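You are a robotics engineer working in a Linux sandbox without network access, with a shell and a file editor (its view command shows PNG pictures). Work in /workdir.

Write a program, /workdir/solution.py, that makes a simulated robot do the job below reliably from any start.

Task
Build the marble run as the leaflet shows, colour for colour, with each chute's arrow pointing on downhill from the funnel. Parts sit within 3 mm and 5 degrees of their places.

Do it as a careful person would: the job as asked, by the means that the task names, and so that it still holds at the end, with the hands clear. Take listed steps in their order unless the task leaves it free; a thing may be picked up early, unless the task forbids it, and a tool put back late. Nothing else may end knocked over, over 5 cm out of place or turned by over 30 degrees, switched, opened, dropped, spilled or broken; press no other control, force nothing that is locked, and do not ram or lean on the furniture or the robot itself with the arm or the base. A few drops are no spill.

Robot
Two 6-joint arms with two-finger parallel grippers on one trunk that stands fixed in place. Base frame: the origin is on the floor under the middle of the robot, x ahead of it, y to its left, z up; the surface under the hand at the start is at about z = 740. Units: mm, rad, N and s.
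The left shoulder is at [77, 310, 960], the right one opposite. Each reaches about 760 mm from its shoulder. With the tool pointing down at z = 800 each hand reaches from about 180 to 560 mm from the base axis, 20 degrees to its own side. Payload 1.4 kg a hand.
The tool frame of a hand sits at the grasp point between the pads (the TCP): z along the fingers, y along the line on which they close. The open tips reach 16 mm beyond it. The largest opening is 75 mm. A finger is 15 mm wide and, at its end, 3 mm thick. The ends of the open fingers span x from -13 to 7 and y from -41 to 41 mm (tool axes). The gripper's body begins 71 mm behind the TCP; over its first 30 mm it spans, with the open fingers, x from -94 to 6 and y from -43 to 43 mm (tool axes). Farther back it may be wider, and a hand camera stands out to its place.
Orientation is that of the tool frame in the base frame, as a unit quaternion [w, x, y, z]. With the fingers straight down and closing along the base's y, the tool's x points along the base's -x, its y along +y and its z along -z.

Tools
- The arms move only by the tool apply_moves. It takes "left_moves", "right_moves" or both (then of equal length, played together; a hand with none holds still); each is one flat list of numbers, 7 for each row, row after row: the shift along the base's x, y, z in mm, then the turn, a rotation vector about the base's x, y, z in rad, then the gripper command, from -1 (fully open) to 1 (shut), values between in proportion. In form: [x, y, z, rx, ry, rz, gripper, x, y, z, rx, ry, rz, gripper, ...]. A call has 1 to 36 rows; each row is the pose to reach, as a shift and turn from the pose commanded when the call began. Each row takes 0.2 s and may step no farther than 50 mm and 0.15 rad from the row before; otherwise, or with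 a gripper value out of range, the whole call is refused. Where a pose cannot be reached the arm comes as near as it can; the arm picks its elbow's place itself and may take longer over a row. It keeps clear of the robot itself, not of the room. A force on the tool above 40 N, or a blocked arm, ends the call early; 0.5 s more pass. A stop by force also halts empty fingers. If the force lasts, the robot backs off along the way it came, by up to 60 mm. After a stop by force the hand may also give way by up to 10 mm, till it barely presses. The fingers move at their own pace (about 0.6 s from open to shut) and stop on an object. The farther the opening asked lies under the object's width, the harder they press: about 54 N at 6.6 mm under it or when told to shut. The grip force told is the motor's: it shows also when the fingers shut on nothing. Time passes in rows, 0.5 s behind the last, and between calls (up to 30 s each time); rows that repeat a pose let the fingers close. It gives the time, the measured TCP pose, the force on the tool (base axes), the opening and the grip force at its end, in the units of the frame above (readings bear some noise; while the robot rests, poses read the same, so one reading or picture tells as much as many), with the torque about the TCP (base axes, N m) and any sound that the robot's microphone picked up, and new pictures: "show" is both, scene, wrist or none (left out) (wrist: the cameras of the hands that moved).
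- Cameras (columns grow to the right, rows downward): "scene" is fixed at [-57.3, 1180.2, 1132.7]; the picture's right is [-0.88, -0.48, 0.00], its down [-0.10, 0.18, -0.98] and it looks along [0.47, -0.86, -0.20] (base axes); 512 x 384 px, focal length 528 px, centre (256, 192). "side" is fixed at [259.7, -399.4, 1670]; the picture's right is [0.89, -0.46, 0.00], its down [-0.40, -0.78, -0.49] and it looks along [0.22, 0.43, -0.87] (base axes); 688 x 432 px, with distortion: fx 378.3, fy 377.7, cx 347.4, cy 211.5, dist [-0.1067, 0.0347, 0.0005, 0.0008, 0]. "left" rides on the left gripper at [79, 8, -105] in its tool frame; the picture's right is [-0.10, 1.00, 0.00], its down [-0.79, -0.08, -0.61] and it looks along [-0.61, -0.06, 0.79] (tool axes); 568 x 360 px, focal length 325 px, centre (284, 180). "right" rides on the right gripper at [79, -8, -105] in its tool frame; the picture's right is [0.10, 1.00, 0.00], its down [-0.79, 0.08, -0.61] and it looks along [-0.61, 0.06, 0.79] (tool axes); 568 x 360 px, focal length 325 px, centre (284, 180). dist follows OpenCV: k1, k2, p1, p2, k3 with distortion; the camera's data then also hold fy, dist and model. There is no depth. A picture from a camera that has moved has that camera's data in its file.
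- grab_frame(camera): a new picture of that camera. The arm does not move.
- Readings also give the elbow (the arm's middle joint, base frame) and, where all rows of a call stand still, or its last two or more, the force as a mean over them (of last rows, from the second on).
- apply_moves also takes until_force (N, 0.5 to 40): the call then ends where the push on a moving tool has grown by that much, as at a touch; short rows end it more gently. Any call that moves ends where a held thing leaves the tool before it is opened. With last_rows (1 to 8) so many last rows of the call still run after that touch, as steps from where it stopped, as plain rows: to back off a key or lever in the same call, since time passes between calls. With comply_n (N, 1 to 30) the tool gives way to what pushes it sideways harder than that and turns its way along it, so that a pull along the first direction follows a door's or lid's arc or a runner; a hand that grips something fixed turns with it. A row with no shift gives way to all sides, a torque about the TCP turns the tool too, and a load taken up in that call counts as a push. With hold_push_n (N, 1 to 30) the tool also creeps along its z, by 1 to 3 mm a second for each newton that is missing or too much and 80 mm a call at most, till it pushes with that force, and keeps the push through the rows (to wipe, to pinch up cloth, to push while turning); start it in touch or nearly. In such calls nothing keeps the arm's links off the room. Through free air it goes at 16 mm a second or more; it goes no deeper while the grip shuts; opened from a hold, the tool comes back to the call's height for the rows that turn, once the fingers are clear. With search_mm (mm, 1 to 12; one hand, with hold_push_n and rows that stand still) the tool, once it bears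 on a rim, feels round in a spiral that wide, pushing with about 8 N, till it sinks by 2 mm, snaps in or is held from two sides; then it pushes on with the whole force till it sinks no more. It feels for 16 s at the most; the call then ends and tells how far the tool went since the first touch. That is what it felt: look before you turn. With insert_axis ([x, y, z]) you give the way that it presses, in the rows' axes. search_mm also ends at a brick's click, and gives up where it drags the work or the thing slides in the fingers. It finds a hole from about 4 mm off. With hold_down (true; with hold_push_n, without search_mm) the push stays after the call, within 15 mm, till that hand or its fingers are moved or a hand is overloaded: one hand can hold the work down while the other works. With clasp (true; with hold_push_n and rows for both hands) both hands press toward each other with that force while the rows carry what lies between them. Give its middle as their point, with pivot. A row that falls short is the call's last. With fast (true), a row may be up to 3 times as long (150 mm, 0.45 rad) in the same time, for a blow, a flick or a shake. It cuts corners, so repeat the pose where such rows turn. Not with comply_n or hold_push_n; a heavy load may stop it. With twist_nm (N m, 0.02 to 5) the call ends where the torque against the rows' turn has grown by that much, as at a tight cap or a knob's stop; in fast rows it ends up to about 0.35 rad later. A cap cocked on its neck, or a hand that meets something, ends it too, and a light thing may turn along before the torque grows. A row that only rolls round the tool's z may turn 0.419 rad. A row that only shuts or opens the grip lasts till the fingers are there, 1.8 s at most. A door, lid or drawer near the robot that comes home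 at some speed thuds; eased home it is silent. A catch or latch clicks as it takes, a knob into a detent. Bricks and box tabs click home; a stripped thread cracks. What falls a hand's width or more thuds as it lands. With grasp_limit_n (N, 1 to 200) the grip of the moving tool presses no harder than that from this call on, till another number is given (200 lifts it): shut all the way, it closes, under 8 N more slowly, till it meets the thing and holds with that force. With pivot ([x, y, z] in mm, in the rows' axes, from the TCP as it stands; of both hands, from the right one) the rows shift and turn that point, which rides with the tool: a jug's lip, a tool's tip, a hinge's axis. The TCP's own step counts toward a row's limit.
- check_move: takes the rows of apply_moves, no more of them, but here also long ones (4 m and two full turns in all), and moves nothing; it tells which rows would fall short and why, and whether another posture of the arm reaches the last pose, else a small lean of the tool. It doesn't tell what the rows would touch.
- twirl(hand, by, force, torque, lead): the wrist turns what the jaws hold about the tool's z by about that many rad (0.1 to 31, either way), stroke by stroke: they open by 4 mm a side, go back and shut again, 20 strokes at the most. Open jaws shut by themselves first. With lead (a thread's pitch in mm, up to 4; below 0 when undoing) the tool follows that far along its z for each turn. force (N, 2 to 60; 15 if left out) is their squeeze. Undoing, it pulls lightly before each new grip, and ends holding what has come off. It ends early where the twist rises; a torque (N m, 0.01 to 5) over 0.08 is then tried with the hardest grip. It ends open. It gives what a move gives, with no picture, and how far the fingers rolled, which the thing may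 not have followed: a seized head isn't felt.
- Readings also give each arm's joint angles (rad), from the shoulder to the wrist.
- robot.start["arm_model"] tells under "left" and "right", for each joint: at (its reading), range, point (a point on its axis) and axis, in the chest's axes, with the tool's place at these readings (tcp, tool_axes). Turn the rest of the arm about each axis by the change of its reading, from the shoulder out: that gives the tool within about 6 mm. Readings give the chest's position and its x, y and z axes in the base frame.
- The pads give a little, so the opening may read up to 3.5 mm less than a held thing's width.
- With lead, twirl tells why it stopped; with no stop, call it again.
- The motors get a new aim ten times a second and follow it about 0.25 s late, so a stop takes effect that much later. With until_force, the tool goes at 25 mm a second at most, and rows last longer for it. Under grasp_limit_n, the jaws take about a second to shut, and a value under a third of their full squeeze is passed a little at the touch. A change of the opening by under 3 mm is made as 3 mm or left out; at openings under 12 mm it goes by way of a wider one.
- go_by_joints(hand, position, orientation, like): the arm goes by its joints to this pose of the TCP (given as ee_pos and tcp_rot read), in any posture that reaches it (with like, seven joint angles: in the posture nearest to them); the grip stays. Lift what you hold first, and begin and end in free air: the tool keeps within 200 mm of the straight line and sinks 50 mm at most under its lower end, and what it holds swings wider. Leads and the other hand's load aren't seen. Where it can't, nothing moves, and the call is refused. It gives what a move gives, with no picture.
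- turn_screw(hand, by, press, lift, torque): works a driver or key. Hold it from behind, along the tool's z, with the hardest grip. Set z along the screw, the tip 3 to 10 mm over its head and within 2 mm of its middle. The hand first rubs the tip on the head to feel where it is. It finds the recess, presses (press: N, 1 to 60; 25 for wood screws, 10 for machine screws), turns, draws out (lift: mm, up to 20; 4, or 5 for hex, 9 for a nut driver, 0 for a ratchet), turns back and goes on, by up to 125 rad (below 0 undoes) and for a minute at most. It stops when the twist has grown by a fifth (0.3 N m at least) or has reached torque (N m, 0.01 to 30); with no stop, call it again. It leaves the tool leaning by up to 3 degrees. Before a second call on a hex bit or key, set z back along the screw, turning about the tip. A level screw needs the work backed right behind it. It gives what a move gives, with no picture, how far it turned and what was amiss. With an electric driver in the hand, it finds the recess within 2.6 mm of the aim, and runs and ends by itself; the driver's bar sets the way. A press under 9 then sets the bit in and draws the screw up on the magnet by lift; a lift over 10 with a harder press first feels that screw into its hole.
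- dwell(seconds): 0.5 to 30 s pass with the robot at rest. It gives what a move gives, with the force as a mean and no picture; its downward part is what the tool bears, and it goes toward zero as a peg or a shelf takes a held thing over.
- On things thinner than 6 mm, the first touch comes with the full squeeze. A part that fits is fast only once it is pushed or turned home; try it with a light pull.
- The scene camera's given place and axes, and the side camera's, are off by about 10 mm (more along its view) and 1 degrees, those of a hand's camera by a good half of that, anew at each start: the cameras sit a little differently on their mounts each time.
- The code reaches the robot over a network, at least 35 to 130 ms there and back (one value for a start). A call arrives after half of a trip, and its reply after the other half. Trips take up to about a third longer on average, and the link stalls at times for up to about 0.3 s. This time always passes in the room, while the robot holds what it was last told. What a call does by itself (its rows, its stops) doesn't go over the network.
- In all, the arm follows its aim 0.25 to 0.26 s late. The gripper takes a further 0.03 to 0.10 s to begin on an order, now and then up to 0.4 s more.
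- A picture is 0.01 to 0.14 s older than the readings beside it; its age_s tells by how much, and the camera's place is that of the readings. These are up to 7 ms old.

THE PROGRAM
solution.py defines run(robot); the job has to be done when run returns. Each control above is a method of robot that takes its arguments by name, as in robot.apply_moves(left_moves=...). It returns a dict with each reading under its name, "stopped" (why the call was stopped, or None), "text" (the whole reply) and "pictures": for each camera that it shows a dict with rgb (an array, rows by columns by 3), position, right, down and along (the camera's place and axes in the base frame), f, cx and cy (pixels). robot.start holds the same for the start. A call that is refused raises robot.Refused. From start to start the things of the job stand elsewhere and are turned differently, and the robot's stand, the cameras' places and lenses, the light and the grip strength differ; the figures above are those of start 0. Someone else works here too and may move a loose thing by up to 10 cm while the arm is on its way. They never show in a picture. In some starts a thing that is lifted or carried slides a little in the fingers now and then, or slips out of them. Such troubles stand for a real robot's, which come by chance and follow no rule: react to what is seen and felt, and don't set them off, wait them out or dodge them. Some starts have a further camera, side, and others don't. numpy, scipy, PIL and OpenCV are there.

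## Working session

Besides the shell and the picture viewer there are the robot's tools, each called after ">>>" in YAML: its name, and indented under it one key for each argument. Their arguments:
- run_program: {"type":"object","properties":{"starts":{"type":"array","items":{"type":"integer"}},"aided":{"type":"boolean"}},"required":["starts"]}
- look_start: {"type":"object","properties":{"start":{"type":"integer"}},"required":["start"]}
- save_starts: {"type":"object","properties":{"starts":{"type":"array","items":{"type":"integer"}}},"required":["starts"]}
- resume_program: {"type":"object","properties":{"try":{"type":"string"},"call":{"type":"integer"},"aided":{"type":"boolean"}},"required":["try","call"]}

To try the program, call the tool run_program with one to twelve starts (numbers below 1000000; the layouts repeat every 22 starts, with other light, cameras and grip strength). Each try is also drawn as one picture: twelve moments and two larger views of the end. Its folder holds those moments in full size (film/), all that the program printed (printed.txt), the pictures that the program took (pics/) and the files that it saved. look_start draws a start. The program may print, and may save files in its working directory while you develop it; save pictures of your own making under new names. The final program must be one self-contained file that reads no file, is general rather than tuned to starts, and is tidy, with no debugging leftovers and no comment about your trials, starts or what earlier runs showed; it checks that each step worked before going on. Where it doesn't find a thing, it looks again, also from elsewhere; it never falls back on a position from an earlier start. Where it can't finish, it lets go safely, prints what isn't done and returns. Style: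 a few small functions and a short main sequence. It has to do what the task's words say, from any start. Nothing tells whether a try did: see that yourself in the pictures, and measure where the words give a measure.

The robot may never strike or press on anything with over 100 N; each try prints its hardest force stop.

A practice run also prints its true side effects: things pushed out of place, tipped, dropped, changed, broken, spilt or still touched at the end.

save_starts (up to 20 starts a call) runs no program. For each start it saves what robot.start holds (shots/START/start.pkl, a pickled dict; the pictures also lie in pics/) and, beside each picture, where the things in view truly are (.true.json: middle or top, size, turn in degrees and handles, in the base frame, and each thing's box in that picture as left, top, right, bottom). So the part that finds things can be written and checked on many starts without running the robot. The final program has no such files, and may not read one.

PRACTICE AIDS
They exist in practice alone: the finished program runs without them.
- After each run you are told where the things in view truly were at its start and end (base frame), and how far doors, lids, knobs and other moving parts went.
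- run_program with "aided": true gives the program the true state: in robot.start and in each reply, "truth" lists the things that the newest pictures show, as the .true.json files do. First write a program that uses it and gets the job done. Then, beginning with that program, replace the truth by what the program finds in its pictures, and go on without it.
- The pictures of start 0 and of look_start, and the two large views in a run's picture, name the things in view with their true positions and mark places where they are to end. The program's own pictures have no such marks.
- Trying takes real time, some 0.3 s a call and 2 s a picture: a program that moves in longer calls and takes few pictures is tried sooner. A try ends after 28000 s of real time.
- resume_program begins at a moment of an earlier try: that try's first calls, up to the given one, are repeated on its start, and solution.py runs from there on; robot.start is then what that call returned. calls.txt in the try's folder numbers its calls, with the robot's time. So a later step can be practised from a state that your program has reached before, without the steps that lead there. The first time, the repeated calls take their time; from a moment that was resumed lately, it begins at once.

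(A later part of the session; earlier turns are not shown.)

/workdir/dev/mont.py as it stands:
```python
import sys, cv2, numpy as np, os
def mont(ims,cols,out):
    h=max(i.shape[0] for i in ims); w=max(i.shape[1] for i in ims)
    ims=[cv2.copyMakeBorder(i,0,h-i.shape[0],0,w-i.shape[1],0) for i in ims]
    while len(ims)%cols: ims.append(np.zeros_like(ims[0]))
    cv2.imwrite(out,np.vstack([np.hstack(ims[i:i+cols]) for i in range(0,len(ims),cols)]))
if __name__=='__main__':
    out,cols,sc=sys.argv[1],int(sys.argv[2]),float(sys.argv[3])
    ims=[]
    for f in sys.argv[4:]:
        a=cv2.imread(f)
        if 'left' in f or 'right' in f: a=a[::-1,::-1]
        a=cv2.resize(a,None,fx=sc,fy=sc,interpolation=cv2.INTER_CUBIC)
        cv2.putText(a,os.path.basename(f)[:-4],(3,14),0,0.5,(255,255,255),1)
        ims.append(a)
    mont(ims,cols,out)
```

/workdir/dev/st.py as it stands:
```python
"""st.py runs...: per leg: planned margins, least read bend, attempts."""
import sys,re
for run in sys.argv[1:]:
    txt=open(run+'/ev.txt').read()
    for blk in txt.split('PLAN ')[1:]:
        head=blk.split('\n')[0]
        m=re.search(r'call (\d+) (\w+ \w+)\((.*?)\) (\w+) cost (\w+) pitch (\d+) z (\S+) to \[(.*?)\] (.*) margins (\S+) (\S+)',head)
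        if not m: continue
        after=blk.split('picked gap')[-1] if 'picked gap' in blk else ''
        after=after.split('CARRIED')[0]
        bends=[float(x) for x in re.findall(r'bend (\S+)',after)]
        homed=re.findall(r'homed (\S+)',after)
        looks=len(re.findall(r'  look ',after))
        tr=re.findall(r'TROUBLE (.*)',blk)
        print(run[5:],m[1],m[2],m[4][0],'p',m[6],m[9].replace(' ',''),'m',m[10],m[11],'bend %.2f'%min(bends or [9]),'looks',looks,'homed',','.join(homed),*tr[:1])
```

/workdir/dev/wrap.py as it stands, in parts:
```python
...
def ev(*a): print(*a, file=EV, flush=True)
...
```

```bash
cd /workdir; grep -l "truly" runs/027_start8/* 2>/dev/null; ls runs/027_start8 | grep -v '^v[0-9]'; python dev/lay.py | head -22 | cut -c1-150; python dev/st.py runs/027_* | awk '{n=split($0,a,","); if (NF>14 || $(NF-2)>7) print}' | cut -c1-170
```

```text
calls.txt
ctl.pkl
ev.txt
events.pkl
film
film.png
log.pkl
pics
printed.txt
solution.py
0 15 base [574.0, 42.0] -95.0 red (610, 695) blue (647, 631) | col (692,-102) 662 tur (740,-203) 687 fun (713,284) 653
1 15 base [603.0, 48.0] -114.0 red (655, 721) blue (657, 634) | col (737,-120) 701 tur (733,-198) 681 fun (730,249) 672
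2 15 base [609.0, 53.0] -110.0 red (655, 730) blue (663, 647) | col (689,-108) 658 tur (747,-218) 692 fun (694,280) 634
3 15 base [571.0, 51.0] -91.0 red (600, 697) blue (642, 637) | col (723,21) 719 tur (701,-218) 646 fun (723,270) 664
4 15 base [569.0, 44.0] -79.0 red (585, 687) blue (647, 647) | col (602,-103) 577 tur (724,-227) 668 fun (685,271) 626
5 15 base [592.0, -7.0] -94.0 red (644, 684) blue (688, 628) | col (684,-181) 635 tur (683,-248) 625 fun (709,202) 656
6 15 base [626.0, 50.0] -110.0 red (673, 743) blue (679, 661) | col (749,-110) 715 tur (772,-194) 720 fun (700,277) 640
7 15 base [546.0, 67.0] -99.0 red (580, 687) blue (609, 613) | col (692,-113) 659 tur (753,-189) 702 fun (708,234) 651
8 15 base [590.0, 24.0] -89.0 red (624, 697) blue (673, 645) | col (750,-21) 744 tur (764,-168) 716 fun (721,204) 668
9 15 base [631.0, 60.0] -96.0 red (660, 752) blue (689, 689) | col (716,-87) 690 tur (738,-221) 683 fun (708,256) 649
10 15 base [580.0, 50.0] -69.0 red (580, 694) blue (655, 671) | col (694,-130) 656 tur (704,-220) 649 fun (718,243) 660
11 15 base [570.0, 57.0] -80.0 red (583, 696) blue (642, 653) | col (689,-93) 662 tur (712,-224) 656 fun (706,225) 650
12 15 base [560.0, 50.0] -96.0 red (595, 688) blue (631, 621) | col (703,-107) 671 tur (724,-181) 675 fun (731,162) 685
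13 15 base [619.0, 19.0] -83.0 red (645, 716) blue (702, 677) | col (712,-142) 671 tur (690,-277) 630 fun (683,231) 627
14 15 base [612.0, 59.0] -74.0 red (615, 728) blue (680, 698) | col (722,-105) 690 tur (744,-203) 691 fun (728,284) 668
15 15 base [531.0, -100.0] -77.0 red (612, 577) blue (695, 560) | col (709,-245) 651 tur (656,-343) 598 fun (661,106) 632
16 15 base [563.0, 45.0] -72.0 red (569, 679) blue (642, 651) | col (737,-93) 708 tur (687,-245) 629 fun (707,265) 648
17 15 base [609.0, 50.0] -109.0 red (655, 728) blue (665, 647) | col (690,-129) 653 tur (702,-247) 644 fun (760,249) 702
18 15 base [604.0, 16.0] -86.0 red (636, 703) blue (690, 658) | col (683,-131) 646 tur (665,-301) 605 fun (731,199) 679
19 15 base [546.0, 60.0] -80.0 red (559, 679) blue (619, 634) | col (716,-130) 678 tur (691,-221) 636 fun (702,292) 642
20 15 base [541.0, 52.0] -87.0 red (566, 672) blue (617, 617) | col (706,-111) 673 tur (709,-235) 652 fun (771,240) 714
21 15 base [586.0, -17.0] -82.0 red (627, 669) blue (692, 634) | col (731,-120) 695 tur (744,-191) 693 fun (713,239) 656
027_start10 16 red column l p 38 (('red',),0) m 1.02 0.89 bend 0.97 looks 10 homed 0.9,0.6,0.9
027_start10 54 blue column l p 52 (('blue',),0) m 0.71 0.65 bend 0.81 looks 6 homed 0.4
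027_start10 82 yellow column r p 31 (('yellow',),0) m 0.76 0.85 bend 0.91 looks 6 homed 0.7
027_start10 111 green column l p 31 (('green',),0) m 1.25 1.21 bend 1.29 looks 4 homed 0.6
027_start10 130 blue column r p 54 (('blue',),1) m 0.62 0.61 bend 0.72 looks 6 homed 0.3
027_start10 162 red column l p 38 (('red',),1) m 0.77 0.78 bend 0.87 looks 6 homed 0.6
027_start10 208 teal chute r p 36 None m 0.82 0.73 bend 0.69 looks 4 homed 
027_start10 228 teal chute l p 18 (('yellow','green'),1) m 0.71 0.56 bend 0.67 looks 12 homed 0.7,0.4,0.9
027_start10 271 red column r p 56 (('red',),2) m 0.69 0.61 bend 0.67 looks 7 homed 1.0
027_start10 305 purple chute r p 27 (('blue','yellow'),2) m 1.08 0.58 bend 0.40 looks 6 homed 0.6
027_start10 341 orange chute l p 45 (('red','blue'),3) m 1.14 0.79 bend 0.62 looks 7 homed 0.7
027_start10 375 pink turret r p 54 (('blue',),4) m 0.90 0.65 bend 0.52 looks 5 homed 1.0
027_start10 402 pink turret l p 31 (('green',),2) m 1.23 1.02 bend 1.18 looks 6 homed 0.5
027_start10 429 pink turret r p 31 (('yellow',),3) m 0.89 0.75 bend 0.65 looks 6 homed 0.5
027_start10 457 yellow funnel l p 50 (('red',),4) m 0.64 0.82 bend 0.89 looks 7 homed 0.3
027_start12 43 red column l p 38 (('red',),0) m 0.51 0.79 bend 0.78 looks 7 homed 0.7
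027_start12 73 blue column l p 45 (('blue',),0) m 0.58 0.71 bend 0.86 looks 4 homed 1.0
027_start12 91 yellow column r p 31 (('yellow',),0) m 0.72 1.02 bend 1.06 looks 4 homed 0.5
027_start12 112 green column l p 31 (('green',),0) m 1.08 1.25 bend 1.44 looks 6 homed 0.6
027_start12 136 blue column r p 45 (('blue',),1) m 0.81 0.67 bend 0.70 looks 4 homed 0.8
027_start12 158 red column l p 38 (('red',),1) m 1.01 0.72 bend 9.00 looks 0 homed  the red column is not where it was
027_start12 162 red column l p 38 (('red',),1) m 1.22 0.72 bend 0.82 looks 6 homed 0.2
027_start12 187 teal chute r p 27 None m 0.58 0.54 bend 1.15 looks 5 homed 
027_start12 208 teal chute r p 27 (('yellow','green'),1) m 0.79 0.74 bend 0.62 looks 8 homed 0.9
027_start12 243 red column r p 64 (('red',),2) m 0.81 0.47 bend 0.60 looks 6 homed 0.6
027_start12 274 purple chute r p 36 (('blue','yellow'),2) m 0.99 0.77 bend 0.73 looks 7 homed 0.6
027_start12 303 orange chute l p 45 (('red','blue'),3) m 1.15 0.68 bend 0.49 looks 7 homed 1.0
027_start12 336 pink turret r p 52 (('blue',),4) m 0.48 0.64 bend 0.39 looks 5 homed 0.7
027_start12 359 pink turret l p 31 (('green',),2) m 1.24 0.99 bend 1.19 looks 5 homed 0.4
027_start12 381 pink turret r p 31 (('yellow',),3) m 0.95 0.69 bend 0.37 looks 7 homed 0.5
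027_start12 419 yellow funnel l p 56 (('red',),4) m 0.62 0.87 bend 0.91 looks 5 homed 0.8
027_start15 16 red column l p 38 (('red',),0) m 1.20 0.64 bend 0.69 looks 9 homed 0.3,0.2
027_start15 52 blue column r p 31 (('blue',),0) m 0.48 0.91 bend 0.94 looks 6 homed 0.3
027_start15 79 yellow column r p 31 (('yellow',),0) m 0.76 1.06 bend 1.64 looks 7 homed 0.3,0.4
027_start15 105 green column r p 31 (('green',),0) m 1.24 1.18 bend 1.53 looks 4 homed 0.5
027_start15 123 blue column r p 38 (('blue',),1) m 0.58 1.04 bend 1.09 looks 4 homed 0.9
027_start15 149 red column r p 38 (('red',),1) m 0.94 0.91 bend 1.00 looks 4 homed 0.7
027_start15 167 teal chute r p 18 None m 0.82 0.80 bend 1.24 looks 4 homed 
027_start15 184 teal chute r p 18 (('yellow','green'),1) m 0.82 0.79 bend 1.03 looks 6 homed 0.6
027_start15 210 red column r p 48 (('red',),2) m 0.70 1.11 bend 1.20 looks 6 homed 0.6
027_start15 244 purple chute r p 27 (('blue','yellow'),2) m 1.15 0.64 bend 1.07 looks 7 homed 0.9
027_start15 281 orange chute r p 45 (('red','blue'),3) m 0.81 0.91 bend 0.80 looks 15 homed 0.7,0.4,0.7
027_start15 340 pink turret r p 45 (('blue',),4) m 0.93 0.92 bend 9.00 looks 0 homed  the pink turret is not where it was
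027_start15 347 pink turret r p 54 (('blue',),4) m 0.48 1.19 bend 1.15 looks 4 homed 0.6
027_start15 365 pink turret r p 24 (('green',),2) m 0.58 0.85 bend 1.07 looks 6 homed 1.0
027_start15 391 pink turret r p 38 (('yellow',),3) m 0.94 1.12 bend 1.42 looks 4 homed 0.4
027_start15 412 yellow funnel l p 54 (('red',),4) m 1.00 0.69 bend 0.63 looks 5 homed 0.9
027_start8 14 teal chute r p 27 None m 0.82 1.22 bend 1.29 looks 4 homed 
027_start8 35 red column r p 70 (('red',),0) m 0.21 0.83 bend 1.01 looks 6 homed 0.7
027_start8 65 blue column l p 52 (('blue',),0) m 0.40 0.56 bend 0.63 looks 5 homed 0.7
027_start8 89 yellow column r p 31 (('yellow',),0) m 0.74 0.98 bend 0.99 looks 5 homed 0.7
027_start8 113 green column l p 31 (('green',),0) m 1.30 1.12 bend 1.16 looks 6 homed 0.8
027_start8 141 blue column r p 48 (('blue',),1) m 0.69 0.66 bend 0.64 looks 5 homed 0.7
027_start8 162 red column l p 45 (('red',),1) m 0.67 0.72 bend 0.72 looks 6 homed 0.5
027_start8 205 teal chute r p 18 None m 0.77 0.68 bend 1.11 looks 4 homed 
027_start8 232 teal chute r p 27 (('yellow','green'),1) m 0.82 0.92 bend 0.80 looks 8 homed 0.6
027_start8 270 red column l p 45 (('red',),2) m 0.87 0.77 bend 0.76 looks 6 homed 0.5
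027_start8 301 purple chute r p 27 (('blue','yellow'),2) m 0.93 0.74 bend 0.64 looks 5 homed 0.5
027_start8 325 orange chute l p 45 (('red','blue'),3) m 1.25 0.61 bend 0.27 looks 7 homed 0.8
027_start8 354 pink turret r p 50 (('blue',),4) m 0.67 0.67 bend 0.41 looks 7 homed 0.5
027_start8 385 pink turret l p 31 (('green',),2) m 1.16 0.98 bend 1.03 looks 5 homed 0.6
027_start8 409 pink turret r p 59 (('yellow',),3) m 0.32 1.04 bend 1.65 looks 5 homed 0.8
027_start8 432 yellow funnel l p 54 (('red',),4) m 0.74 0.75 bend 0.53 looks 5 homed 0.5
```

>>> run_program:
  starts: [49,55,58,60,61,62,63,64,65,44,45,46]
  aided: true

```text
start 49: the program ran to its end; ended at 50 s after 19 calls; force stops 0; side effects: none; picture: runs/028_start49/film.png
truly, at the start (base frame, mm): marble run base middle [592.0, -7.0, 755.0], turned -94.0 degrees; red column middle [421.0, 116.0, 769.0], turned -84.0 degrees; red column middle [684.0, -181.0, 769.0], turned -117.0 degrees; red column middle [517.0, 318.0, 769.0], turned -105.0 degrees; blue column middle [414.0, -55.0, 769.0], turned -85.0 degrees; blue column middle [454.0, 284.0, 769.0], turned -115.0 degrees; yellow column middle [409.0, -307.0, 769.0], turned -94.0 degrees; green column middle [500.0, 152.0, 769.0], turned -76.0 degrees; orange chute middle [616.0, 219.0, 769.0], turned -98.0 degrees; purple chute middle [533.0, -231.0, 769.0], turned 83.0 degrees; teal chute middle [609.0, -198.0, 769.0], turned -92.0 degrees; yellow funnel middle [709.0, 202.0, 768.0], turned -71.0 degrees; pink turret middle [445.0, -242.0, 768.0], turned -64.0 degrees; pink turret middle [501.0, 219.0, 768.0], turned -81.0 degrees; pink turret middle [683.0, -248.0, 768.0], turned -75.0 degrees
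truly, at the end (base frame, mm): marble run base middle [592.0, -7.0, 755.0], turned -94.0 degrees; red column middle [421.0, 116.0, 769.0], turned -84.0 degrees; red column middle [684.0, -181.0, 769.0], turned -117.0 degrees; red column middle [517.0, 318.0, 769.0], turned -105.0 degrees; blue column middle [414.0, -55.0, 769.0], turned -85.0 degrees; blue column middle [454.0, 284.0, 769.0], turned -115.0 degrees; yellow column middle [409.0, -307.0, 769.0], turned -94.0 degrees; green column middle [500.0, 152.0, 769.0], turned -76.0 degrees; orange chute middle [616.0, 219.0, 769.0], turned -98.0 degrees; purple chute middle [533.0, -231.0, 769.0], turned 83.0 degrees; teal chute middle [609.0, -198.0, 769.0], turned -92.0 degrees; yellow funnel middle [709.0, 202.0, 768.0], turned -71.0 degrees; pink turret middle [445.0, -242.0, 768.0], turned -64.0 degrees; pink turret middle [501.0, 219.0, 768.0], turned -81.0 degrees; pink turret middle [683.0, -248.0, 768.0], turned -75.0 degrees; leaflet middle [919.0, -102.0, 873.0], turned -72.0 degrees
1964, in update
    if not globals().get('OFFLINE'): cv2.imwrite('v%03d.jpg' % w.pictures, overlay(view, w.things, '%d %s' % (w.pictures, a.side)))
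                                                                           ~~~~~~~^^^^^^^^^^^^^^^^^^^^^^^^^^^^^^^^^^^^^^^^^^^^^^^^
  File "solution.py", line 1942, in overlay
    for p, ok in zip(o.pixels, f & (abs(d) < 1.6)): im[int(p[1] + .5), int(p[0] + .5)] = (255, 255, 0) if ok else (0, 0, 255)
                                                    ~~^^^^^^^^^^^^^^^^^^^^^^^^^^^^^^^^
IndexError: index 577 is out of bounds for axis 1 with size 568

calls 19 robot time 50.4 real 48 cpu 8

start 55: the program ran to its end; ended at 791 s after 473 calls; force stops 0; side effects: none; picture: runs/028_start55/film.png
truly, at the start (base frame, mm): marble run base middle [570.0, 57.0, 755.0], turned -80.0 degrees; red column middle [485.0, 223.0, 769.0], turned -74.0 degrees; red column middle [689.0, -93.0, 769.0], turned -119.0 degrees; red column middle [534.0, 356.0, 769.0], turned -91.0 degrees; blue column middle [450.0, -126.0, 769.0], turned -118.0 degrees; blue column middle [409.0, 284.0, 769.0], turned -83.0 degrees; yellow column middle [450.0, -257.0, 769.0], turned -64.0 degrees; green column middle [559.0, 213.0, 769.0], turned -96.0 degrees; orange chute middle [626.0, 288.0, 769.0], turned -95.0 degrees; purple chute middle [543.0, -212.0, 769.0], turned 86.0 degrees; teal chute middle [625.0, -149.0, 769.0], turned -88.0 degrees; yellow funnel middle [706.0, 225.0, 768.0], turned -90.0 degrees; pink turret middle [417.0, -190.0, 768.0], turned -92.0 degrees; pink turret middle [493.0, 287.0, 768.0], turned -92.0 degrees; pink turret middle [712.0, -224.0, 768.0], turned -111.0 degrees
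truly, at the end (base frame, mm): marble run base middle [537.0, 50.0, 755.0], turned -89.0 degrees; red column middle [590.0, 106.0, 837.0], turned -99.0 degrees; red column middle [590.0, 107.0, 885.0], turned -83.0 degrees; red column middle [590.0, 106.0, 789.0], turned -129.0 degrees; blue column middle [593.0, -4.0, 837.0], turned -101.0 degrees; blue column middle [594.0, -3.0, 789.0], turned -109.0 degrees; yellow column middle [484.0, -6.0, 789.0], turned -39.0 degrees; green column middle [481.0, 103.0, 789.0], turned -118.0 degrees; orange chute middle [592.0, 52.0, 933.0], turned -88.0 degrees; purple chute middle [539.0, -4.0, 885.0], turned -179.0 degrees; teal chute middle [483.0, 49.0, 837.0], turned 91.0 degrees; yellow funnel middle [590.0, 107.0, 980.0], turned -102.0 degrees; pink turret middle [484.0, -5.0, 932.0], turned -77.0 degrees; pink turret middle [481.0, 104.0, 884.0], turned -118.0 degrees; pink turret middle [594.0, -2.0, 980.0], turned -85.0 degrees
Trouble: the blue column is not where it was
calls 473 robot time 790.5 real 728 cpu 79

start 58: the program ran to its end; ended at 815 s after 473 calls; force stops 0; side effects: none; picture: runs/028_start58/film.png
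truly, at the start (base frame, mm): marble run base middle [612.0, 59.0, 755.0], turned -74.0 degrees; red column middle [437.0, 202.0, 769.0], turned -121.0 degrees; red column middle [722.0, -105.0, 769.0], turned -118.0 degrees; red column middle [454.0, 358.0, 769.0], turned -99.0 degrees; blue column middle [409.0, -83.0, 769.0], turned -56.0 degrees; blue column middle [455.0, 286.0, 769.0], turned -120.0 degrees; yellow column middle [566.0, -321.0, 769.0], turned -60.0 degrees; green column middle [545.0, 225.0, 769.0], turned -80.0 degrees; orange chute middle [631.0, 300.0, 769.0], turned -89.0 degrees; purple chute middle [541.0, -185.0, 769.0], turned 75.0 degrees; teal chute middle [633.0, -198.0, 769.0], turned -90.0 degrees; yellow funnel middle [728.0, 284.0, 768.0], turned -106.0 degrees; pink turret middle [444.0, -211.0, 768.0], turned -82.0 degrees; pink turret middle [567.0, 322.0, 768.0], turned -100.0 degrees; pink turret middle [744.0, -203.0, 768.0], turned -76.0 degrees
truly, at the end (base frame, mm): marble run base middle [585.0, 51.0, 755.0], turned -83.0 degrees; red column middle [632.0, 113.0, 789.0], turned -139.0 degrees; red column middle [632.0, 113.0, 885.0], turned -114.0 degrees; red column middle [633.0, 113.0, 837.0], turned -124.0 degrees; blue column middle [647.0, 4.0, 789.0], turned -44.0 degrees; blue column middle [647.0, 4.0, 837.0], turned -150.0 degrees; yellow column middle [538.0, -10.0, 789.0], turned -25.0 degrees; green column middle [524.0, 99.0, 789.0], turned -103.0 degrees; orange chute middle [640.0, 59.0, 933.0], turned -82.0 degrees; purple chute middle [593.0, -3.0, 885.0], turned -172.0 degrees; teal chute middle [531.0, 44.0, 837.0], turned 98.0 degrees; yellow funnel middle [633.0, 114.0, 980.0], turned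 -115.0 degrees; pink turret middle [648.0, 4.0, 980.0], turned -52.0 degrees; pink turret middle [524.0, 98.0, 884.0], turned -133.0 degrees; pink turret middle [539.0, -10.0, 932.0], turned -53.0 degrees
calls 473 robot time 815.0 real 736 cpu 87

start 60: the program ran to its end; ended at 751 s after 436 calls; force stops 0; side effects: none; picture: runs/028_start60/film.png
truly, at the start (base frame, mm): marble run base middle [563.0, 45.0, 755.0], turned -72.0 degrees; red column middle [443.0, 222.0, 769.0], turned -105.0 degrees; red column middle [737.0, -93.0, 769.0], turned -78.0 degrees; red column middle [482.0, 358.0, 769.0], turned -93.0 degrees; blue column middle [441.0, -129.0, 769.0], turned -96.0 degrees; blue column middle [400.0, 278.0, 769.0], turned -91.0 degrees; yellow column middle [539.0, -321.0, 769.0], turned -127.0 degrees; green column middle [555.0, 220.0, 769.0], turned -82.0 degrees; orange chute middle [615.0, 323.0, 769.0], turned -96.0 degrees; purple chute middle [540.0, -185.0, 769.0], turned 104.0 degrees; teal chute middle [617.0, -172.0, 769.0], turned -93.0 degrees; yellow funnel middle [707.0, 265.0, 768.0], turned -80.0 degrees; pink turret middle [447.0, -236.0, 768.0], turned -96.0 degrees; pink turret middle [539.0, 293.0, 768.0], turned -81.0 degrees; pink turret middle [687.0, -245.0, 768.0], turned -67.0 degrees
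truly, at the end (base frame, mm): marble run base middle [536.0, 41.0, 755.0], turned -81.0 degrees; red column middle [582.0, 105.0, 837.0], turned -139.0 degrees; red column middle [582.0, 104.0, 885.0], turned -65.0 degrees; red column middle [582.0, 104.0, 789.0], turned -121.0 degrees; blue column middle [599.0, -4.0, 837.0], turned -81.0 degrees; blue column middle [599.0, -4.0, 789.0], turned -127.0 degrees; yellow column middle [491.0, -21.0, 789.0], turned -91.0 degrees; green column middle [474.0, 87.0, 789.0], turned -107.0 degrees; orange chute middle [591.0, 50.0, 933.0], turned -81.0 degrees; purple chute middle [545.0, -13.0, 885.0], turned -171.0 degrees; teal chute middle [483.0, 33.0, 837.0], turned 99.0 degrees; yellow funnel middle [583.0, 105.0, 980.0], turned -92.0 degrees; pink turret middle [491.0, -22.0, 932.0], turned -78.0 degrees; pink turret middle [475.0, 87.0, 884.0], turned -112.0 degrees; pink turret middle [600.0, -4.0, 980.0], turned -37.0 degrees
calls 436 robot time 750.9 real 692 cpu 77

start 61: the program ran to its end; ended at 951 s after 564 calls; force stops 0; side effects: none; picture: runs/028_start61/film.png
truly, at the start (base frame, mm): marble run base middle [609.0, 50.0, 755.0], turned -109.0 degrees; red column middle [462.0, 233.0, 769.0], turned -92.0 degrees; red column middle [690.0, -129.0, 769.0], turned -87.0 degrees; red column middle [528.0, 391.0, 769.0], turned -82.0 degrees; blue column middle [433.0, -44.0, 769.0], turned -97.0 degrees; blue column middle [438.0, 327.0, 769.0], turned -57.0 degrees; yellow column middle [459.0, -250.0, 769.0], turned -69.0 degrees; green column middle [547.0, 233.0, 769.0], turned -98.0 degrees; orange chute middle [608.0, 331.0, 769.0], turned -96.0 degrees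; purple chute middle [533.0, -180.0, 769.0], turned 101.0 degrees; teal chute middle [604.0, -185.0, 769.0], turned -84.0 degrees; yellow funnel middle [760.0, 249.0, 768.0], turned -86.0 degrees; pink turret middle [414.0, -175.0, 768.0], turned -71.0 degrees; pink turret middle [521.0, 320.0, 768.0], turned -117.0 degrees; pink turret middle [702.0, -247.0, 768.0], turned -70.0 degrees
truly, at the end (base frame, mm): marble run base middle [580.0, 45.0, 755.0], turned -113.0 degrees; red column middle [652.0, 76.0, 789.0], turned -112.0 degrees; red column middle [651.0, 75.0, 885.0], turned -100.0 degrees; red column middle [652.0, 75.0, 837.0], turned -112.0 degrees; blue column middle [609.0, -27.0, 837.0], turned -111.0 degrees; blue column middle [609.0, -27.0, 789.0], turned -94.0 degrees; yellow column middle [508.0, 16.0, 789.0], turned -46.0 degrees; green column middle [550.0, 117.0, 789.0], turned -113.0 degrees; orange chute middle [631.0, 24.0, 933.0], turned -112.0 degrees; purple chute middle [559.0, -5.0, 885.0], turned 157.0 degrees; teal chute middle [530.0, 67.0, 837.0], turned 67.0 degrees; yellow funnel middle [652.0, 75.0, 980.0], turned -95.0 degrees; pink turret middle [509.0, 16.0, 932.0], turned -47.0 degrees; pink turret middle [551.0, 117.0, 884.0], turned -143.0 degrees; pink turret middle [610.0, -27.0, 980.0], turned -48.0 degrees
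Trouble: the pink turret does not go down
calls 564 robot time 951.2 real 882 cpu 94

start 62: the program ran to its end; ended at 1043 s after 561 calls; force stops 0; side effects: none; picture: runs/028_start62/film.png
truly, at the start (base frame, mm): marble run base middle [604.0, 16.0, 755.0], turned -86.0 degrees; red column middle [409.0, 70.0, 769.0], turned -72.0 degrees; red column middle [683.0, -131.0, 769.0], turned -75.0 degrees; red column middle [431.0, 180.0, 769.0], turned -105.0 degrees; blue column middle [433.0, -149.0, 769.0], turned -126.0 degrees; blue column middle [554.0, 320.0, 769.0], turned -58.0 degrees; yellow column middle [506.0, -366.0, 769.0], turned -57.0 degrees; green column middle [552.0, 168.0, 769.0], turned -74.0 degrees; orange chute middle [625.0, 217.0, 769.0], turned -85.0 degrees; purple chute middle [537.0, -239.0, 769.0], turned 99.0 degrees; teal chute middle [608.0, -175.0, 769.0], turned -84.0 degrees; yellow funnel middle [731.0, 199.0, 768.0], turned -90.0 degrees; pink turret middle [414.0, -227.0, 768.0], turned -93.0 degrees; pink turret middle [508.0, 249.0, 768.0], turned -88.0 degrees; pink turret middle [665.0, -301.0, 768.0], turned -114.0 degrees
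truly, at the end (base frame, mm): marble run base middle [578.0, 16.0, 755.0], turned -92.0 degrees; red column middle [726.0, -16.0, 758.0], turned 13.0 degrees; red column middle [691.0, -70.0, 758.0], turned -169.0 degrees; red column middle [636.0, 70.0, 789.0], turned -122.0 degrees; blue column middle [632.0, -41.0, 789.0], turned -92.0 degrees; blue column middle [653.0, -199.0, 757.0], turned 95.0 degrees; yellow column middle [521.0, -111.0, 757.0], turned 35.0 degrees; green column middle [573.0, 84.0, 762.0], turned -120.0 degrees; orange chute middle [619.0, -260.0, 757.0], turned -164.0 degrees; purple chute middle [470.0, -82.0, 769.0], turned 113.0 degrees; teal chute middle [590.0, -62.0, 771.0], turned 68.0 degrees; yellow funnel middle [731.0, 199.0, 768.0], turned -90.0 degrees; pink turret middle [414.0, -227.0, 768.0], turned -93.0 degrees; pink turret middle [598.0, 29.0, 772.0], turned -111.0 degrees; pink turret middle [668.0, -309.0, 768.0], turned -111.0 degrees
Trouble: the red column is not where it was
Trouble: the blue column does not go down
Trouble: the blue column does not go down
Trouble: there is no room for the hand at the pink turret
Trouble: stopped in row 1 (left hand): the arm was blocked (hand on something outside); the commanded pose is now the measured one
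1964, in update
    if not globals().get('OFFLINE'): cv2.imwrite('v%03d.jpg' % w.pictures, overlay(view, w.things, '%d %s' % (w.pictures, a.side)))
                                                                           ~~~~~~~^^^^^^^^^^^^^^^^^^^^^^^^^^^^^^^^^^^^^^^^^^^^^^^^
  File "solution.py", line 1942, in overlay
    for p, ok in zip(o.pixels, f & (abs(d) < 1.6)): im[int(p[1] + .5), int(p[0] + .5)] = (255, 255, 0) if ok else (0, 0, 255)
                                                    ~~^^^^^^^^^^^^^^^^^^^^^^^^^^^^^^^^
IndexError: index 568 is out of bounds for axis 1 with size 568

calls 561 robot time 1043.2 real 847 cpu 104

start 63: the program ran to its end; ended at 766 s after 441 calls; force stops 0; side effects: none; picture: runs/028_start63/film.png
truly, at the start (base frame, mm): marble run base middle [546.0, 60.0, 755.0], turned -80.0 degrees; red column middle [460.0, 210.0, 769.0], turned -80.0 degrees; red column middle [716.0, -130.0, 769.0], turned -124.0 degrees; red column middle [450.0, 360.0, 769.0], turned -60.0 degrees; blue column middle [421.0, -97.0, 769.0], turned -58.0 degrees; blue column middle [395.0, 287.0, 769.0], turned -88.0 degrees; yellow column middle [413.0, -297.0, 769.0], turned -91.0 degrees; green column middle [526.0, 213.0, 769.0], turned -89.0 degrees; orange chute middle [616.0, 326.0, 769.0], turned -97.0 degrees; purple chute middle [531.0, -201.0, 769.0], turned 91.0 degrees; teal chute middle [616.0, -149.0, 769.0], turned -101.0 degrees; yellow funnel middle [702.0, 292.0, 768.0], turned -89.0 degrees; pink turret middle [416.0, -181.0, 768.0], turned -118.0 degrees; pink turret middle [486.0, 275.0, 768.0], turned -64.0 degrees; pink turret middle [691.0, -221.0, 768.0], turned -116.0 degrees
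truly, at the end (base frame, mm): marble run base middle [547.0, 60.0, 755.0], turned -80.0 degrees; red column middle [592.0, 123.0, 789.0], turned -87.0 degrees; red column middle [592.0, 123.0, 885.0], turned -110.0 degrees; red column middle [592.0, 123.0, 837.0], turned -95.0 degrees; blue column middle [611.0, 15.0, 789.0], turned -32.0 degrees; blue column middle [611.0, 15.0, 837.0], turned -111.0 degrees; yellow column middle [503.0, -3.0, 789.0], turned -43.0 degrees; green column middle [484.0, 105.0, 789.0], turned -99.0 degrees; orange chute middle [602.0, 69.0, 933.0], turned -80.0 degrees; purple chute middle [557.0, 6.0, 885.0], turned -170.0 degrees; teal chute middle [494.0, 51.0, 837.0], turned 100.0 degrees; yellow funnel middle [593.0, 124.0, 980.0], turned -107.0 degrees; pink turret middle [503.0, -3.0, 932.0], turned -100.0 degrees; pink turret middle [484.0, 105.0, 884.0], turned -90.0 degrees; pink turret middle [612.0, 16.0, 980.0], turned -94.0 degrees
Trouble: the yellow column is not where it was
Trouble: no part can be brought to its place
Trouble: no part can be brought to its place
calls 441 robot time 766.1 real 679 cpu 79

start 64: the program ran to its end; ended at 590 s after 327 calls; force stops 0; side effects: none; picture: runs/028_start64/film.png
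truly, at the start (base frame, mm): marble run base middle [541.0, 52.0, 755.0], turned -87.0 degrees; red column middle [435.0, 229.0, 769.0], turned -80.0 degrees; red column middle [706.0, -111.0, 769.0], turned -65.0 degrees; red column middle [504.0, 371.0, 769.0], turned -80.0 degrees; blue column middle [483.0, -94.0, 769.0], turned -88.0 degrees; blue column middle [488.0, 228.0, 769.0], turned -92.0 degrees; yellow column middle [469.0, -310.0, 769.0], turned -67.0 degrees; green column middle [551.0, 205.0, 769.0], turned -85.0 degrees; orange chute middle [616.0, 262.0, 769.0], turned -80.0 degrees; purple chute middle [555.0, -147.0, 769.0], turned 87.0 degrees; teal chute middle [630.0, -151.0, 769.0], turned -87.0 degrees; yellow funnel middle [771.0, 240.0, 768.0], turned -67.0 degrees; pink turret middle [416.0, -153.0, 768.0], turned -91.0 degrees; pink turret middle [512.0, 306.0, 768.0], turned -81.0 degrees; pink turret middle [709.0, -235.0, 768.0], turned -80.0 degrees
truly, at the end (base frame, mm): marble run base middle [544.0, 50.0, 755.0], turned -87.0 degrees; red column middle [595.0, 108.0, 789.0], turned -94.0 degrees; red column middle [706.0, -111.0, 769.0], turned -65.0 degrees; red column middle [595.0, 108.0, 837.0], turned -100.0 degrees; blue column middle [601.0, -2.0, 789.0], turned -74.0 degrees; blue column middle [600.0, -2.0, 837.0], turned -105.0 degrees; yellow column middle [491.0, -7.0, 789.0], turned -31.0 degrees; green column middle [486.0, 102.0, 789.0], turned -97.0 degrees; orange chute middle [616.0, 262.0, 769.0], turned -80.0 degrees; purple chute middle [555.0, -147.0, 769.0], turned 87.0 degrees; teal chute middle [489.0, 47.0, 837.0], turned 93.0 degrees; yellow funnel middle [771.0, 240.0, 768.0], turned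 -67.0 degrees; pink turret middle [416.0, -153.0, 768.0], turned -91.0 degrees; pink turret middle [512.0, 306.0, 768.0], turned -81.0 degrees; pink turret middle [709.0, -235.0, 768.0], turned -80.0 degrees; leaflet middle [916.0, -75.0, 873.0], turned -104.0 degrees
Trouble: the red column is not where it was
Trouble: the red column is not where it was
Trouble: no part can be brought to its place
Trouble: no part can be brought to its place
Trouble: a part is not where it was
Trouble: the red column is not where it was
Trouble: the red column is not where it was
Traceback (most recent call last):
  File "solution.py", line 2012, in run
    try: _run(r)
         ~~~~^^^
  File "solution.py", line 1911, in run
    builder.build()
    ~~~~~~~~~~~~~^^
  File "solution.py", line 1881, in build
    self.free_hands()
    ~~~~~~~~~~~~~~~^^
  File "solution.py", line 2006, in free_hands
    if b.troubles > int(globals().get('MAXT', 6)): raise SystemError('too many troubles')
                                                   ^^^^^^^^^^^^^^^^^^^^^^^^^^^^^^^^^^^^^^
SystemError: too many troubles

calls 327 robot time 590.4 real 488 cpu 70

start 65: the program ran to its end; ended at 758 s after 434 calls; force stops 0; side effects: none; picture: runs/028_start65/film.png
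truly, at the start (base frame, mm): marble run base middle [586.0, -17.0, 755.0], turned -82.0 degrees; red column middle [413.0, 65.0, 769.0], turned -88.0 degrees; red column middle [731.0, -120.0, 769.0], turned -108.0 degrees; red column middle [515.0, 329.0, 769.0], turned -117.0 degrees; blue column middle [456.0, -166.0, 769.0], turned -55.0 degrees; blue column middle [451.0, 203.0, 769.0], turned -91.0 degrees; yellow column middle [478.0, -376.0, 769.0], turned -72.0 degrees; green column middle [540.0, 129.0, 769.0], turned -92.0 degrees; orange chute middle [616.0, 203.0, 769.0], turned -93.0 degrees; purple chute middle [532.0, -241.0, 769.0], turned 92.0 degrees; teal chute middle [607.0, -254.0, 769.0], turned -79.0 degrees; yellow funnel middle [713.0, 239.0, 768.0], turned -118.0 degrees; pink turret middle [460.0, -257.0, 768.0], turned -61.0 degrees; pink turret middle [517.0, 252.0, 768.0], turned -67.0 degrees; pink turret middle [744.0, -191.0, 768.0], turned -60.0 degrees
truly, at the end (base frame, mm): marble run base middle [558.0, -20.0, 755.0], turned -90.0 degrees; red column middle [613.0, 34.0, 789.0], turned -87.0 degrees; red column middle [612.0, 34.0, 885.0], turned -112.0 degrees; red column middle [612.0, 34.0, 837.0], turned -148.0 degrees; blue column middle [612.0, -75.0, 789.0], turned -60.0 degrees; blue column middle [611.0, -75.0, 837.0], turned -126.0 degrees; yellow column middle [502.0, -75.0, 789.0], turned -37.0 degrees; green column middle [502.0, 35.0, 789.0], turned -115.0 degrees; orange chute middle [611.0, -20.0, 933.0], turned -90.0 degrees; purple chute middle [556.0, -75.0, 885.0], turned 180.0 degrees; teal chute middle [502.0, -20.0, 837.0], turned 90.0 degrees; yellow funnel middle [611.0, 34.0, 980.0], turned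 -134.0 degrees; pink turret middle [501.0, -74.0, 932.0], turned -47.0 degrees; pink turret middle [502.0, 35.0, 884.0], turned -89.0 degrees; pink turret middle [612.0, -76.0, 980.0], turned -47.0 degrees
calls 434 robot time 757.5 real 675 cpu 73

start 44: the program ran to its end; ended at 762 s after 421 calls; force stops 0; side effects: none; picture: runs/028_start44/film.png
truly, at the start (base frame, mm): marble run base middle [574.0, 42.0, 755.0], turned -95.0 degrees; red column middle [483.0, 208.0, 769.0], turned -56.0 degrees; red column middle [692.0, -102.0, 769.0], turned -77.0 degrees; red column middle [470.0, 402.0, 769.0], turned -125.0 degrees; blue column middle [470.0, -121.0, 769.0], turned -103.0 degrees; blue column middle [417.0, 285.0, 769.0], turned -98.0 degrees; yellow column middle [468.0, -290.0, 769.0], turned -98.0 degrees; green column middle [554.0, 213.0, 769.0], turned -90.0 degrees; orange chute middle [615.0, 252.0, 769.0], turned -82.0 degrees; purple chute middle [548.0, -204.0, 769.0], turned 96.0 degrees; teal chute middle [619.0, -158.0, 769.0], turned -82.0 degrees; yellow funnel middle [713.0, 284.0, 768.0], turned -110.0 degrees; pink turret middle [478.0, -214.0, 768.0], turned -77.0 degrees; pink turret middle [493.0, 284.0, 768.0], turned -65.0 degrees; pink turret middle [740.0, -203.0, 768.0], turned -61.0 degrees
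truly, at the end (base frame, mm): marble run base middle [549.0, 40.0, 755.0], turned -101.0 degrees; red column middle [613.0, 84.0, 837.0], turned -65.0 degrees; red column middle [612.0, 84.0, 885.0], turned -69.0 degrees; red column middle [613.0, 84.0, 789.0], turned -161.0 degrees; blue column middle [593.0, -24.0, 837.0], turned -106.0 degrees; blue column middle [593.0, -24.0, 789.0], turned -132.0 degrees; yellow column middle [484.0, -3.0, 789.0], turned -66.0 degrees; green column middle [505.0, 105.0, 789.0], turned -108.0 degrees; orange chute middle [603.0, 30.0, 933.0], turned -99.0 degrees; purple chute middle [540.0, -14.0, 885.0], turned 169.0 degrees; teal chute middle [495.0, 51.0, 837.0], turned 79.0 degrees; yellow funnel middle [612.0, 84.0, 980.0], turned -131.0 degrees; pink turret middle [486.0, -4.0, 932.0], turned -53.0 degrees; pink turret middle [506.0, 105.0, 884.0], turned -82.0 degrees; pink turret middle [595.0, -24.0, 980.0], turned -37.0 degrees
calls 421 robot time 761.5 real 654 cpu 71

start 45: the program ran to its end; ended at 869 s after 519 calls; force stops 0; side effects: none; picture: runs/028_start45/film.png
truly, at the start (base frame, mm): marble run base middle [603.0, 48.0, 755.0], turned -114.0 degrees; red column middle [425.0, 99.0, 769.0], turned -64.0 degrees; red column middle [737.0, -120.0, 769.0], turned -89.0 degrees; red column middle [486.0, 360.0, 769.0], turned -85.0 degrees; blue column middle [421.0, -101.0, 769.0], turned -92.0 degrees; blue column middle [465.0, 286.0, 769.0], turned -95.0 degrees; yellow column middle [489.0, -332.0, 769.0], turned -76.0 degrees; green column middle [521.0, 218.0, 769.0], turned -110.0 degrees; orange chute middle [609.0, 301.0, 769.0], turned -85.0 degrees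; purple chute middle [533.0, -220.0, 769.0], turned 93.0 degrees; teal chute middle [628.0, -184.0, 769.0], turned -95.0 degrees; yellow funnel middle [730.0, 249.0, 768.0], turned -73.0 degrees; pink turret middle [456.0, -238.0, 768.0], turned -73.0 degrees; pink turret middle [541.0, 281.0, 768.0], turned -86.0 degrees; pink turret middle [733.0, -198.0, 768.0], turned -93.0 degrees
truly, at the end (base frame, mm): marble run base middle [578.0, 43.0, 755.0], turned -117.0 degrees; red column middle [652.0, 67.0, 789.0], turned -61.0 degrees; red column middle [653.0, 67.0, 885.0], turned -66.0 degrees; red column middle [653.0, 67.0, 837.0], turned -111.0 degrees; blue column middle [603.0, -31.0, 837.0], turned -100.0 degrees; blue column middle [603.0, -31.0, 789.0], turned -130.0 degrees; yellow column middle [505.0, 18.0, 789.0], turned -48.0 degrees; green column middle [553.0, 117.0, 789.0], turned -138.0 degrees; orange chute middle [628.0, 17.0, 933.0], turned -117.0 degrees; purple chute middle [554.0, -7.0, 885.0], turned 153.0 degrees; teal chute middle [529.0, 68.0, 837.0], turned 64.0 degrees; yellow funnel middle [653.0, 66.0, 980.0], turned -89.0 degrees; pink turret middle [504.0, 18.0, 932.0], turned -48.0 degrees; pink turret middle [554.0, 117.0, 884.0], turned -106.0 degrees; pink turret middle [602.0, -32.0, 980.0], turned -73.0 degrees
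Trouble: the pink turret is not where it was
calls 519 robot time 869.3 real 787 cpu 86

start 46: the program ran to its end; ended at 569 s after 285 calls; force stops 0; side effects: none; picture: runs/028_start46/film.png
truly, at the start (base frame, mm): marble run base middle [609.0, 53.0, 755.0], turned -110.0 degrees; red column middle [435.0, 122.0, 769.0], turned -104.0 degrees; red column middle [689.0, -108.0, 769.0], turned -60.0 degrees; red column middle [450.0, 395.0, 769.0], turned -114.0 degrees; blue column middle [435.0, -33.0, 769.0], turned -84.0 degrees; blue column middle [467.0, 295.0, 769.0], turned -60.0 degrees; yellow column middle [456.0, -271.0, 769.0], turned -71.0 degrees; green column middle [495.0, 223.0, 769.0], turned -94.0 degrees; orange chute middle [603.0, 276.0, 769.0], turned -96.0 degrees; purple chute middle [517.0, -174.0, 769.0], turned 90.0 degrees; teal chute middle [581.0, -213.0, 769.0], turned -86.0 degrees; yellow funnel middle [694.0, 280.0, 768.0], turned -102.0 degrees; pink turret middle [414.0, -136.0, 768.0], turned -96.0 degrees; pink turret middle [417.0, 204.0, 768.0], turned -78.0 degrees; pink turret middle [747.0, -218.0, 768.0], turned -120.0 degrees
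truly, at the end (base frame, mm): marble run base middle [612.0, 55.0, 755.0], turned -109.0 degrees; red column middle [435.0, 122.0, 769.0], turned -104.0 degrees; red column middle [683.0, 89.0, 789.0], turned -2.0 degrees; red column middle [450.0, 395.0, 769.0], turned -114.0 degrees; blue column middle [646.0, -15.0, 789.0], turned -98.0 degrees; blue column middle [467.0, 295.0, 769.0], turned -60.0 degrees; yellow column middle [543.0, 22.0, 789.0], turned -40.0 degrees; green column middle [579.0, 125.0, 789.0], turned -102.0 degrees; orange chute middle [603.0, 276.0, 769.0], turned -96.0 degrees; purple chute middle [517.0, -174.0, 769.0], turned 90.0 degrees; teal chute middle [581.0, -213.0, 769.0], turned -86.0 degrees; yellow funnel middle [694.0, 280.0, 768.0], turned -102.0 degrees; pink turret middle [414.0, -136.0, 768.0], turned -96.0 degrees; pink turret middle [417.0, 204.0, 768.0], turned -78.0 degrees; pink turret middle [747.0, -218.0, 768.0], turned -120.0 degrees
Trouble: the blue column is not where it was
Trouble: the blue column is not where it was
Trouble: the blue column is not where it was
Trouble: the blue column is not where it was
Trouble: the blue column is not where it was
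Trouble: the blue column is not where it was
Trouble: the blue column is not where it was
Not done: the blue column on the blue tower
Not done: the red column on the red tower
Not done: the teal chute on the yellow and green tower
Not done: the red column on the red tower
Not done: the purple chute on the blue and yellow tower
Not done: the orange chute on the red and blue tower
Not done: the pink turret on the blue tower
Not done: the pink turret on the green tower
Not done: the pink turret on the yellow tower
Not done: the yellow funnel on the red tower
calls 285 robot time 569.1 real 407 cpu 51
```

```bash
cd /workdir; sed -i 's/im\[int(p\[1\] + .5), int(p\[0\] + .5)\] = /im[int(np.clip(p[1] + .5, 0, 359)), int(np.clip(p[0] + .5, 0, 567))] = /' dev/wrap.py; cat > dev/ev.sh <<'E'
#!/bin/sh
# ev.sh run from to : condensed log between looks
grep -v '^    move' runs/$1/ev.txt | awk -v a=$2 -v b=$3 '/^  look/{n=$2} n>=a && n<=b' | grep -v "None \['stops so far\|None \['hardest" | sed 's/ [0-9.]*s corr/ /; s/  */ /g; s/(call /(/' | cut -c1-${W:-230}
E
sh dev/ev.sh 028_start46 30 62
```

```text
 look 30 (90) r [ 0.5 -0.5 0.2] 0.1deg held s0.94 chg 0.1mm 0.1deg viserr [ 0.5 -0.1 -0.3]
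 homed 0.6 [-0. 0.6 -0.1 -0. 0. 0. ]
 look 31 (93) r [-0.7 0.6 0.2] 0.1deg held s1.00 chg 0.3mm 0.2deg viserr [-2.1 2.1 -1.5]
 look 32 (96) r [-0.7 -0.4 -1.2] 0.2deg held s1.00 chg 0.1mm 0.2deg viserr [ 0.4 0.1 -0.7]
 homed 0.7 [ 0.4 0.5 -0.2 -0. -0. 0. ]
 look 33 (99) r [ 0.4 -0.1 1.4] 0.1deg held s0.98 chg 0.5mm 0.5deg viserr [ 0.2 1. -0.8]
 look 34 (101) r [-0.6 0.2 -0.3] 0.1deg ~blue column(645,-23,760)>blue column(645,-24,759)
 CARRIED blue column(645,-24,759) seated [ 0.1 -0.1 -0.4]
PLAN t165 call 102 yellow column(456,-277,740) right cost 9 pitch 38 z 39 to [542.2 13.2 760.6] (('yellow',), 0) margins 0.70 0.86
 look 35 (105) r [3.2 2.2 0.8] 0.7deg ?white base a4461 v0.38 f0.72 s0.58
 look 36 (107) r [-0.7 0.6 0.7] 0.1deg ?white base a2585 v0.24 f0.60 s0.47
 look 37 (109) r [-0.3 -0.1 0.3] 0.0deg ?white base a2482 v0.23 f0.60 s0.45 ?yellow column a10489 v1.00 f0.86 s0.57
 homed 0.7 [ 0.6 0.1 -0.2]
 look 38 (112) r [-0.5 -1.1 -0.5] 0.2deg ?white base a2772 v0.23 f0.62 s0.44 held s0.78 chg 1.0mm 0.2deg viserr [-0.2 -6.1 0.2]
 picked gap 35.0
 look 39 (114) r [ 1.4 -3. -1.2] 0.4deg held s0.90 chg 2.1mm 0.4deg viserr [-0.7 -0.6 -0.5]
 look 40 (116) r [-0.4 0.3 0.1] 0.2deg held s0.88 chg 0.3mm 0.1deg viserr [ 0.1 -0.9 -0.1]
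 look 41 (118) r [-0.3 0.3 -0.5] 0.1deg held s0.89 chg 0.2mm 0.1deg viserr [ 0.1 -0.8 -0.9]
 homed 0.3 [-0.2 0.1 0.1 -0.2 -0. 0. ]
 look 42 (121) r [-0.3 0.5 0.6] 0.1deg held s0.83 chg 0.2mm 0.1deg viserr [ 0.1 -0.4 -0.1]
 look 43 (123) r [-0.9 -0.8 0.1] 0.0deg ~yellow column(543,13,760)>yellow column(542,13,760)
 CARRIED yellow column(542,13,760) seated [-0.5 0.4 -0.1]
PLAN t202 call 124 green column(495,217,739) left cost 9 pitch 31 z 51 to [578.8 116.7 760.6] (('green',), 0) margins 0.96 0.93
 look 44 (128) l [-1.3 1.1 0.4] 0.5deg
 look 45 (130) l [-0. -0.2 -0.1] 0.1deg
 homed 0.8 [ 0.5 0. -0.7]
 look 46 (133) l [-0.5 -0.6 -1.3] 0.2deg held s0.91 chg 1.5mm 0.4deg viserr [-1.5 2.3 -1. ]
 picked gap 34.8
 look 47 (135) l [-1.4 1.8 1.1] 0.2deg held s0.83 chg 1.3mm 0.1deg viserr [-0.9 0.8 -0.9]
 look 48 (137) l [0.1 0.1 0.4] 0.1deg held s0.92 chg 1.7mm 2.5deg viserr [-0.4 -0.3 -0.5]
 look 49 (142) l [-0.5 -1.1 -1.1] 0.1deg held s0.93 chg 0.0mm 0.1deg viserr [-0.4 -0.2 -0.4]
 homed 0.9 [ 0.2 0.7 0.1 -0.4 0.3 0. ]
 look 50 (145) l [ 0.1 -0.4 1.7] 0.1deg held s0.92 chg 0.3mm 0.1deg viserr [ 0. 0.1 -1.2]
 look 51 (148) l [-0.4 -0.7 -2.5] 0.2deg ?red column a989 v0.62 f0.70 s0.52 held s0.76 chg 13.3mm 1.9deg viserr [ 0.4 -1. -14.6]
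 look 52 (151) l [ 0.6 -0.4 0.9] 0.1deg ?red column a1298 v0.69 f0.77 s0.52 held s0.76 chg 0.4mm 0.2deg viserr [ 0.7 -2. -13.7]
 homed 0.6 [ 0.2 0.5 -0. 0.3 0. 0. ]
 look 53 (154) l [0.1 0.5 0.4] 0.0deg ?red column a1345 v0.68 f0.76 s0.54 held s0.84 chg 0.5mm 0.4deg viserr [ 0.4 -1.8 -14.6]
 look 54 (156) l [ 0.2 -0.3 0.2] 0.1deg ~green column(578,118,760)>green column(578,118,759)
 CARRIED green column(578,118,759) seated [-0.1 -0.2 -0.6]
PLAN t254 call 157 blue column(469,287,739) left cost 11 pitch 52 z 37 to [645.2 -22.9 808.3] (('blue',), 1) margins 0.45 0.56
 look 55 (160) l [ 1.5 -1.8 -0.7] 0.5deg ?white base a9530 v0.56 f0.78 s0.56
 look 56 (162) l [0.6 1.4 0.2] 0.2deg -blue column(471,287,739) ?white base a5353 v0.52 f0.64 s0.40 ?orange chute a2609 v0.69 f0.82 s0.54
TROUBLE the blue column is not where it was
 look 57 (166) l [0. 1.1 0.4] 0.2deg
 look 58 (168) l [ 2.7 -0.5 -0.4] 0.4deg
 look 59 (170) l [-3.4 -1.2 -0.6] 0.3deg
 look 60 (172) l [1.4 0.8 2.3] 0.3deg +blue column(468,287,739)
PLAN t290 call 172 blue column(468,287,739) left cost 11 pitch 54 z 36 to [646.4 -23. 808.3] (('blue',), 1) margins 0.41 0.63
 look 61 (175) l [-0.8 2. -1.6] 0.3deg ?white base a7771 v0.46 f0.74 s0.46
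 look 62 (177) l [-0.1 -0.3 0.6] 0.0deg -blue column(469,287,739) ?white base a4367 v0.45 f0.57 s0.38 ?orange chute a2538 v0.68 f0.84 s0.43
TROUBLE the blue column is not where it was
```

```bash
cd /workdir && export OPENBLAS_NUM_THREADS=1; python dev/z1.py 028_start46:55:165:100:405:330 028_start46:56:165:100:405:330 028_start46:51:165:100:405:330
```

```text
(no output)
```

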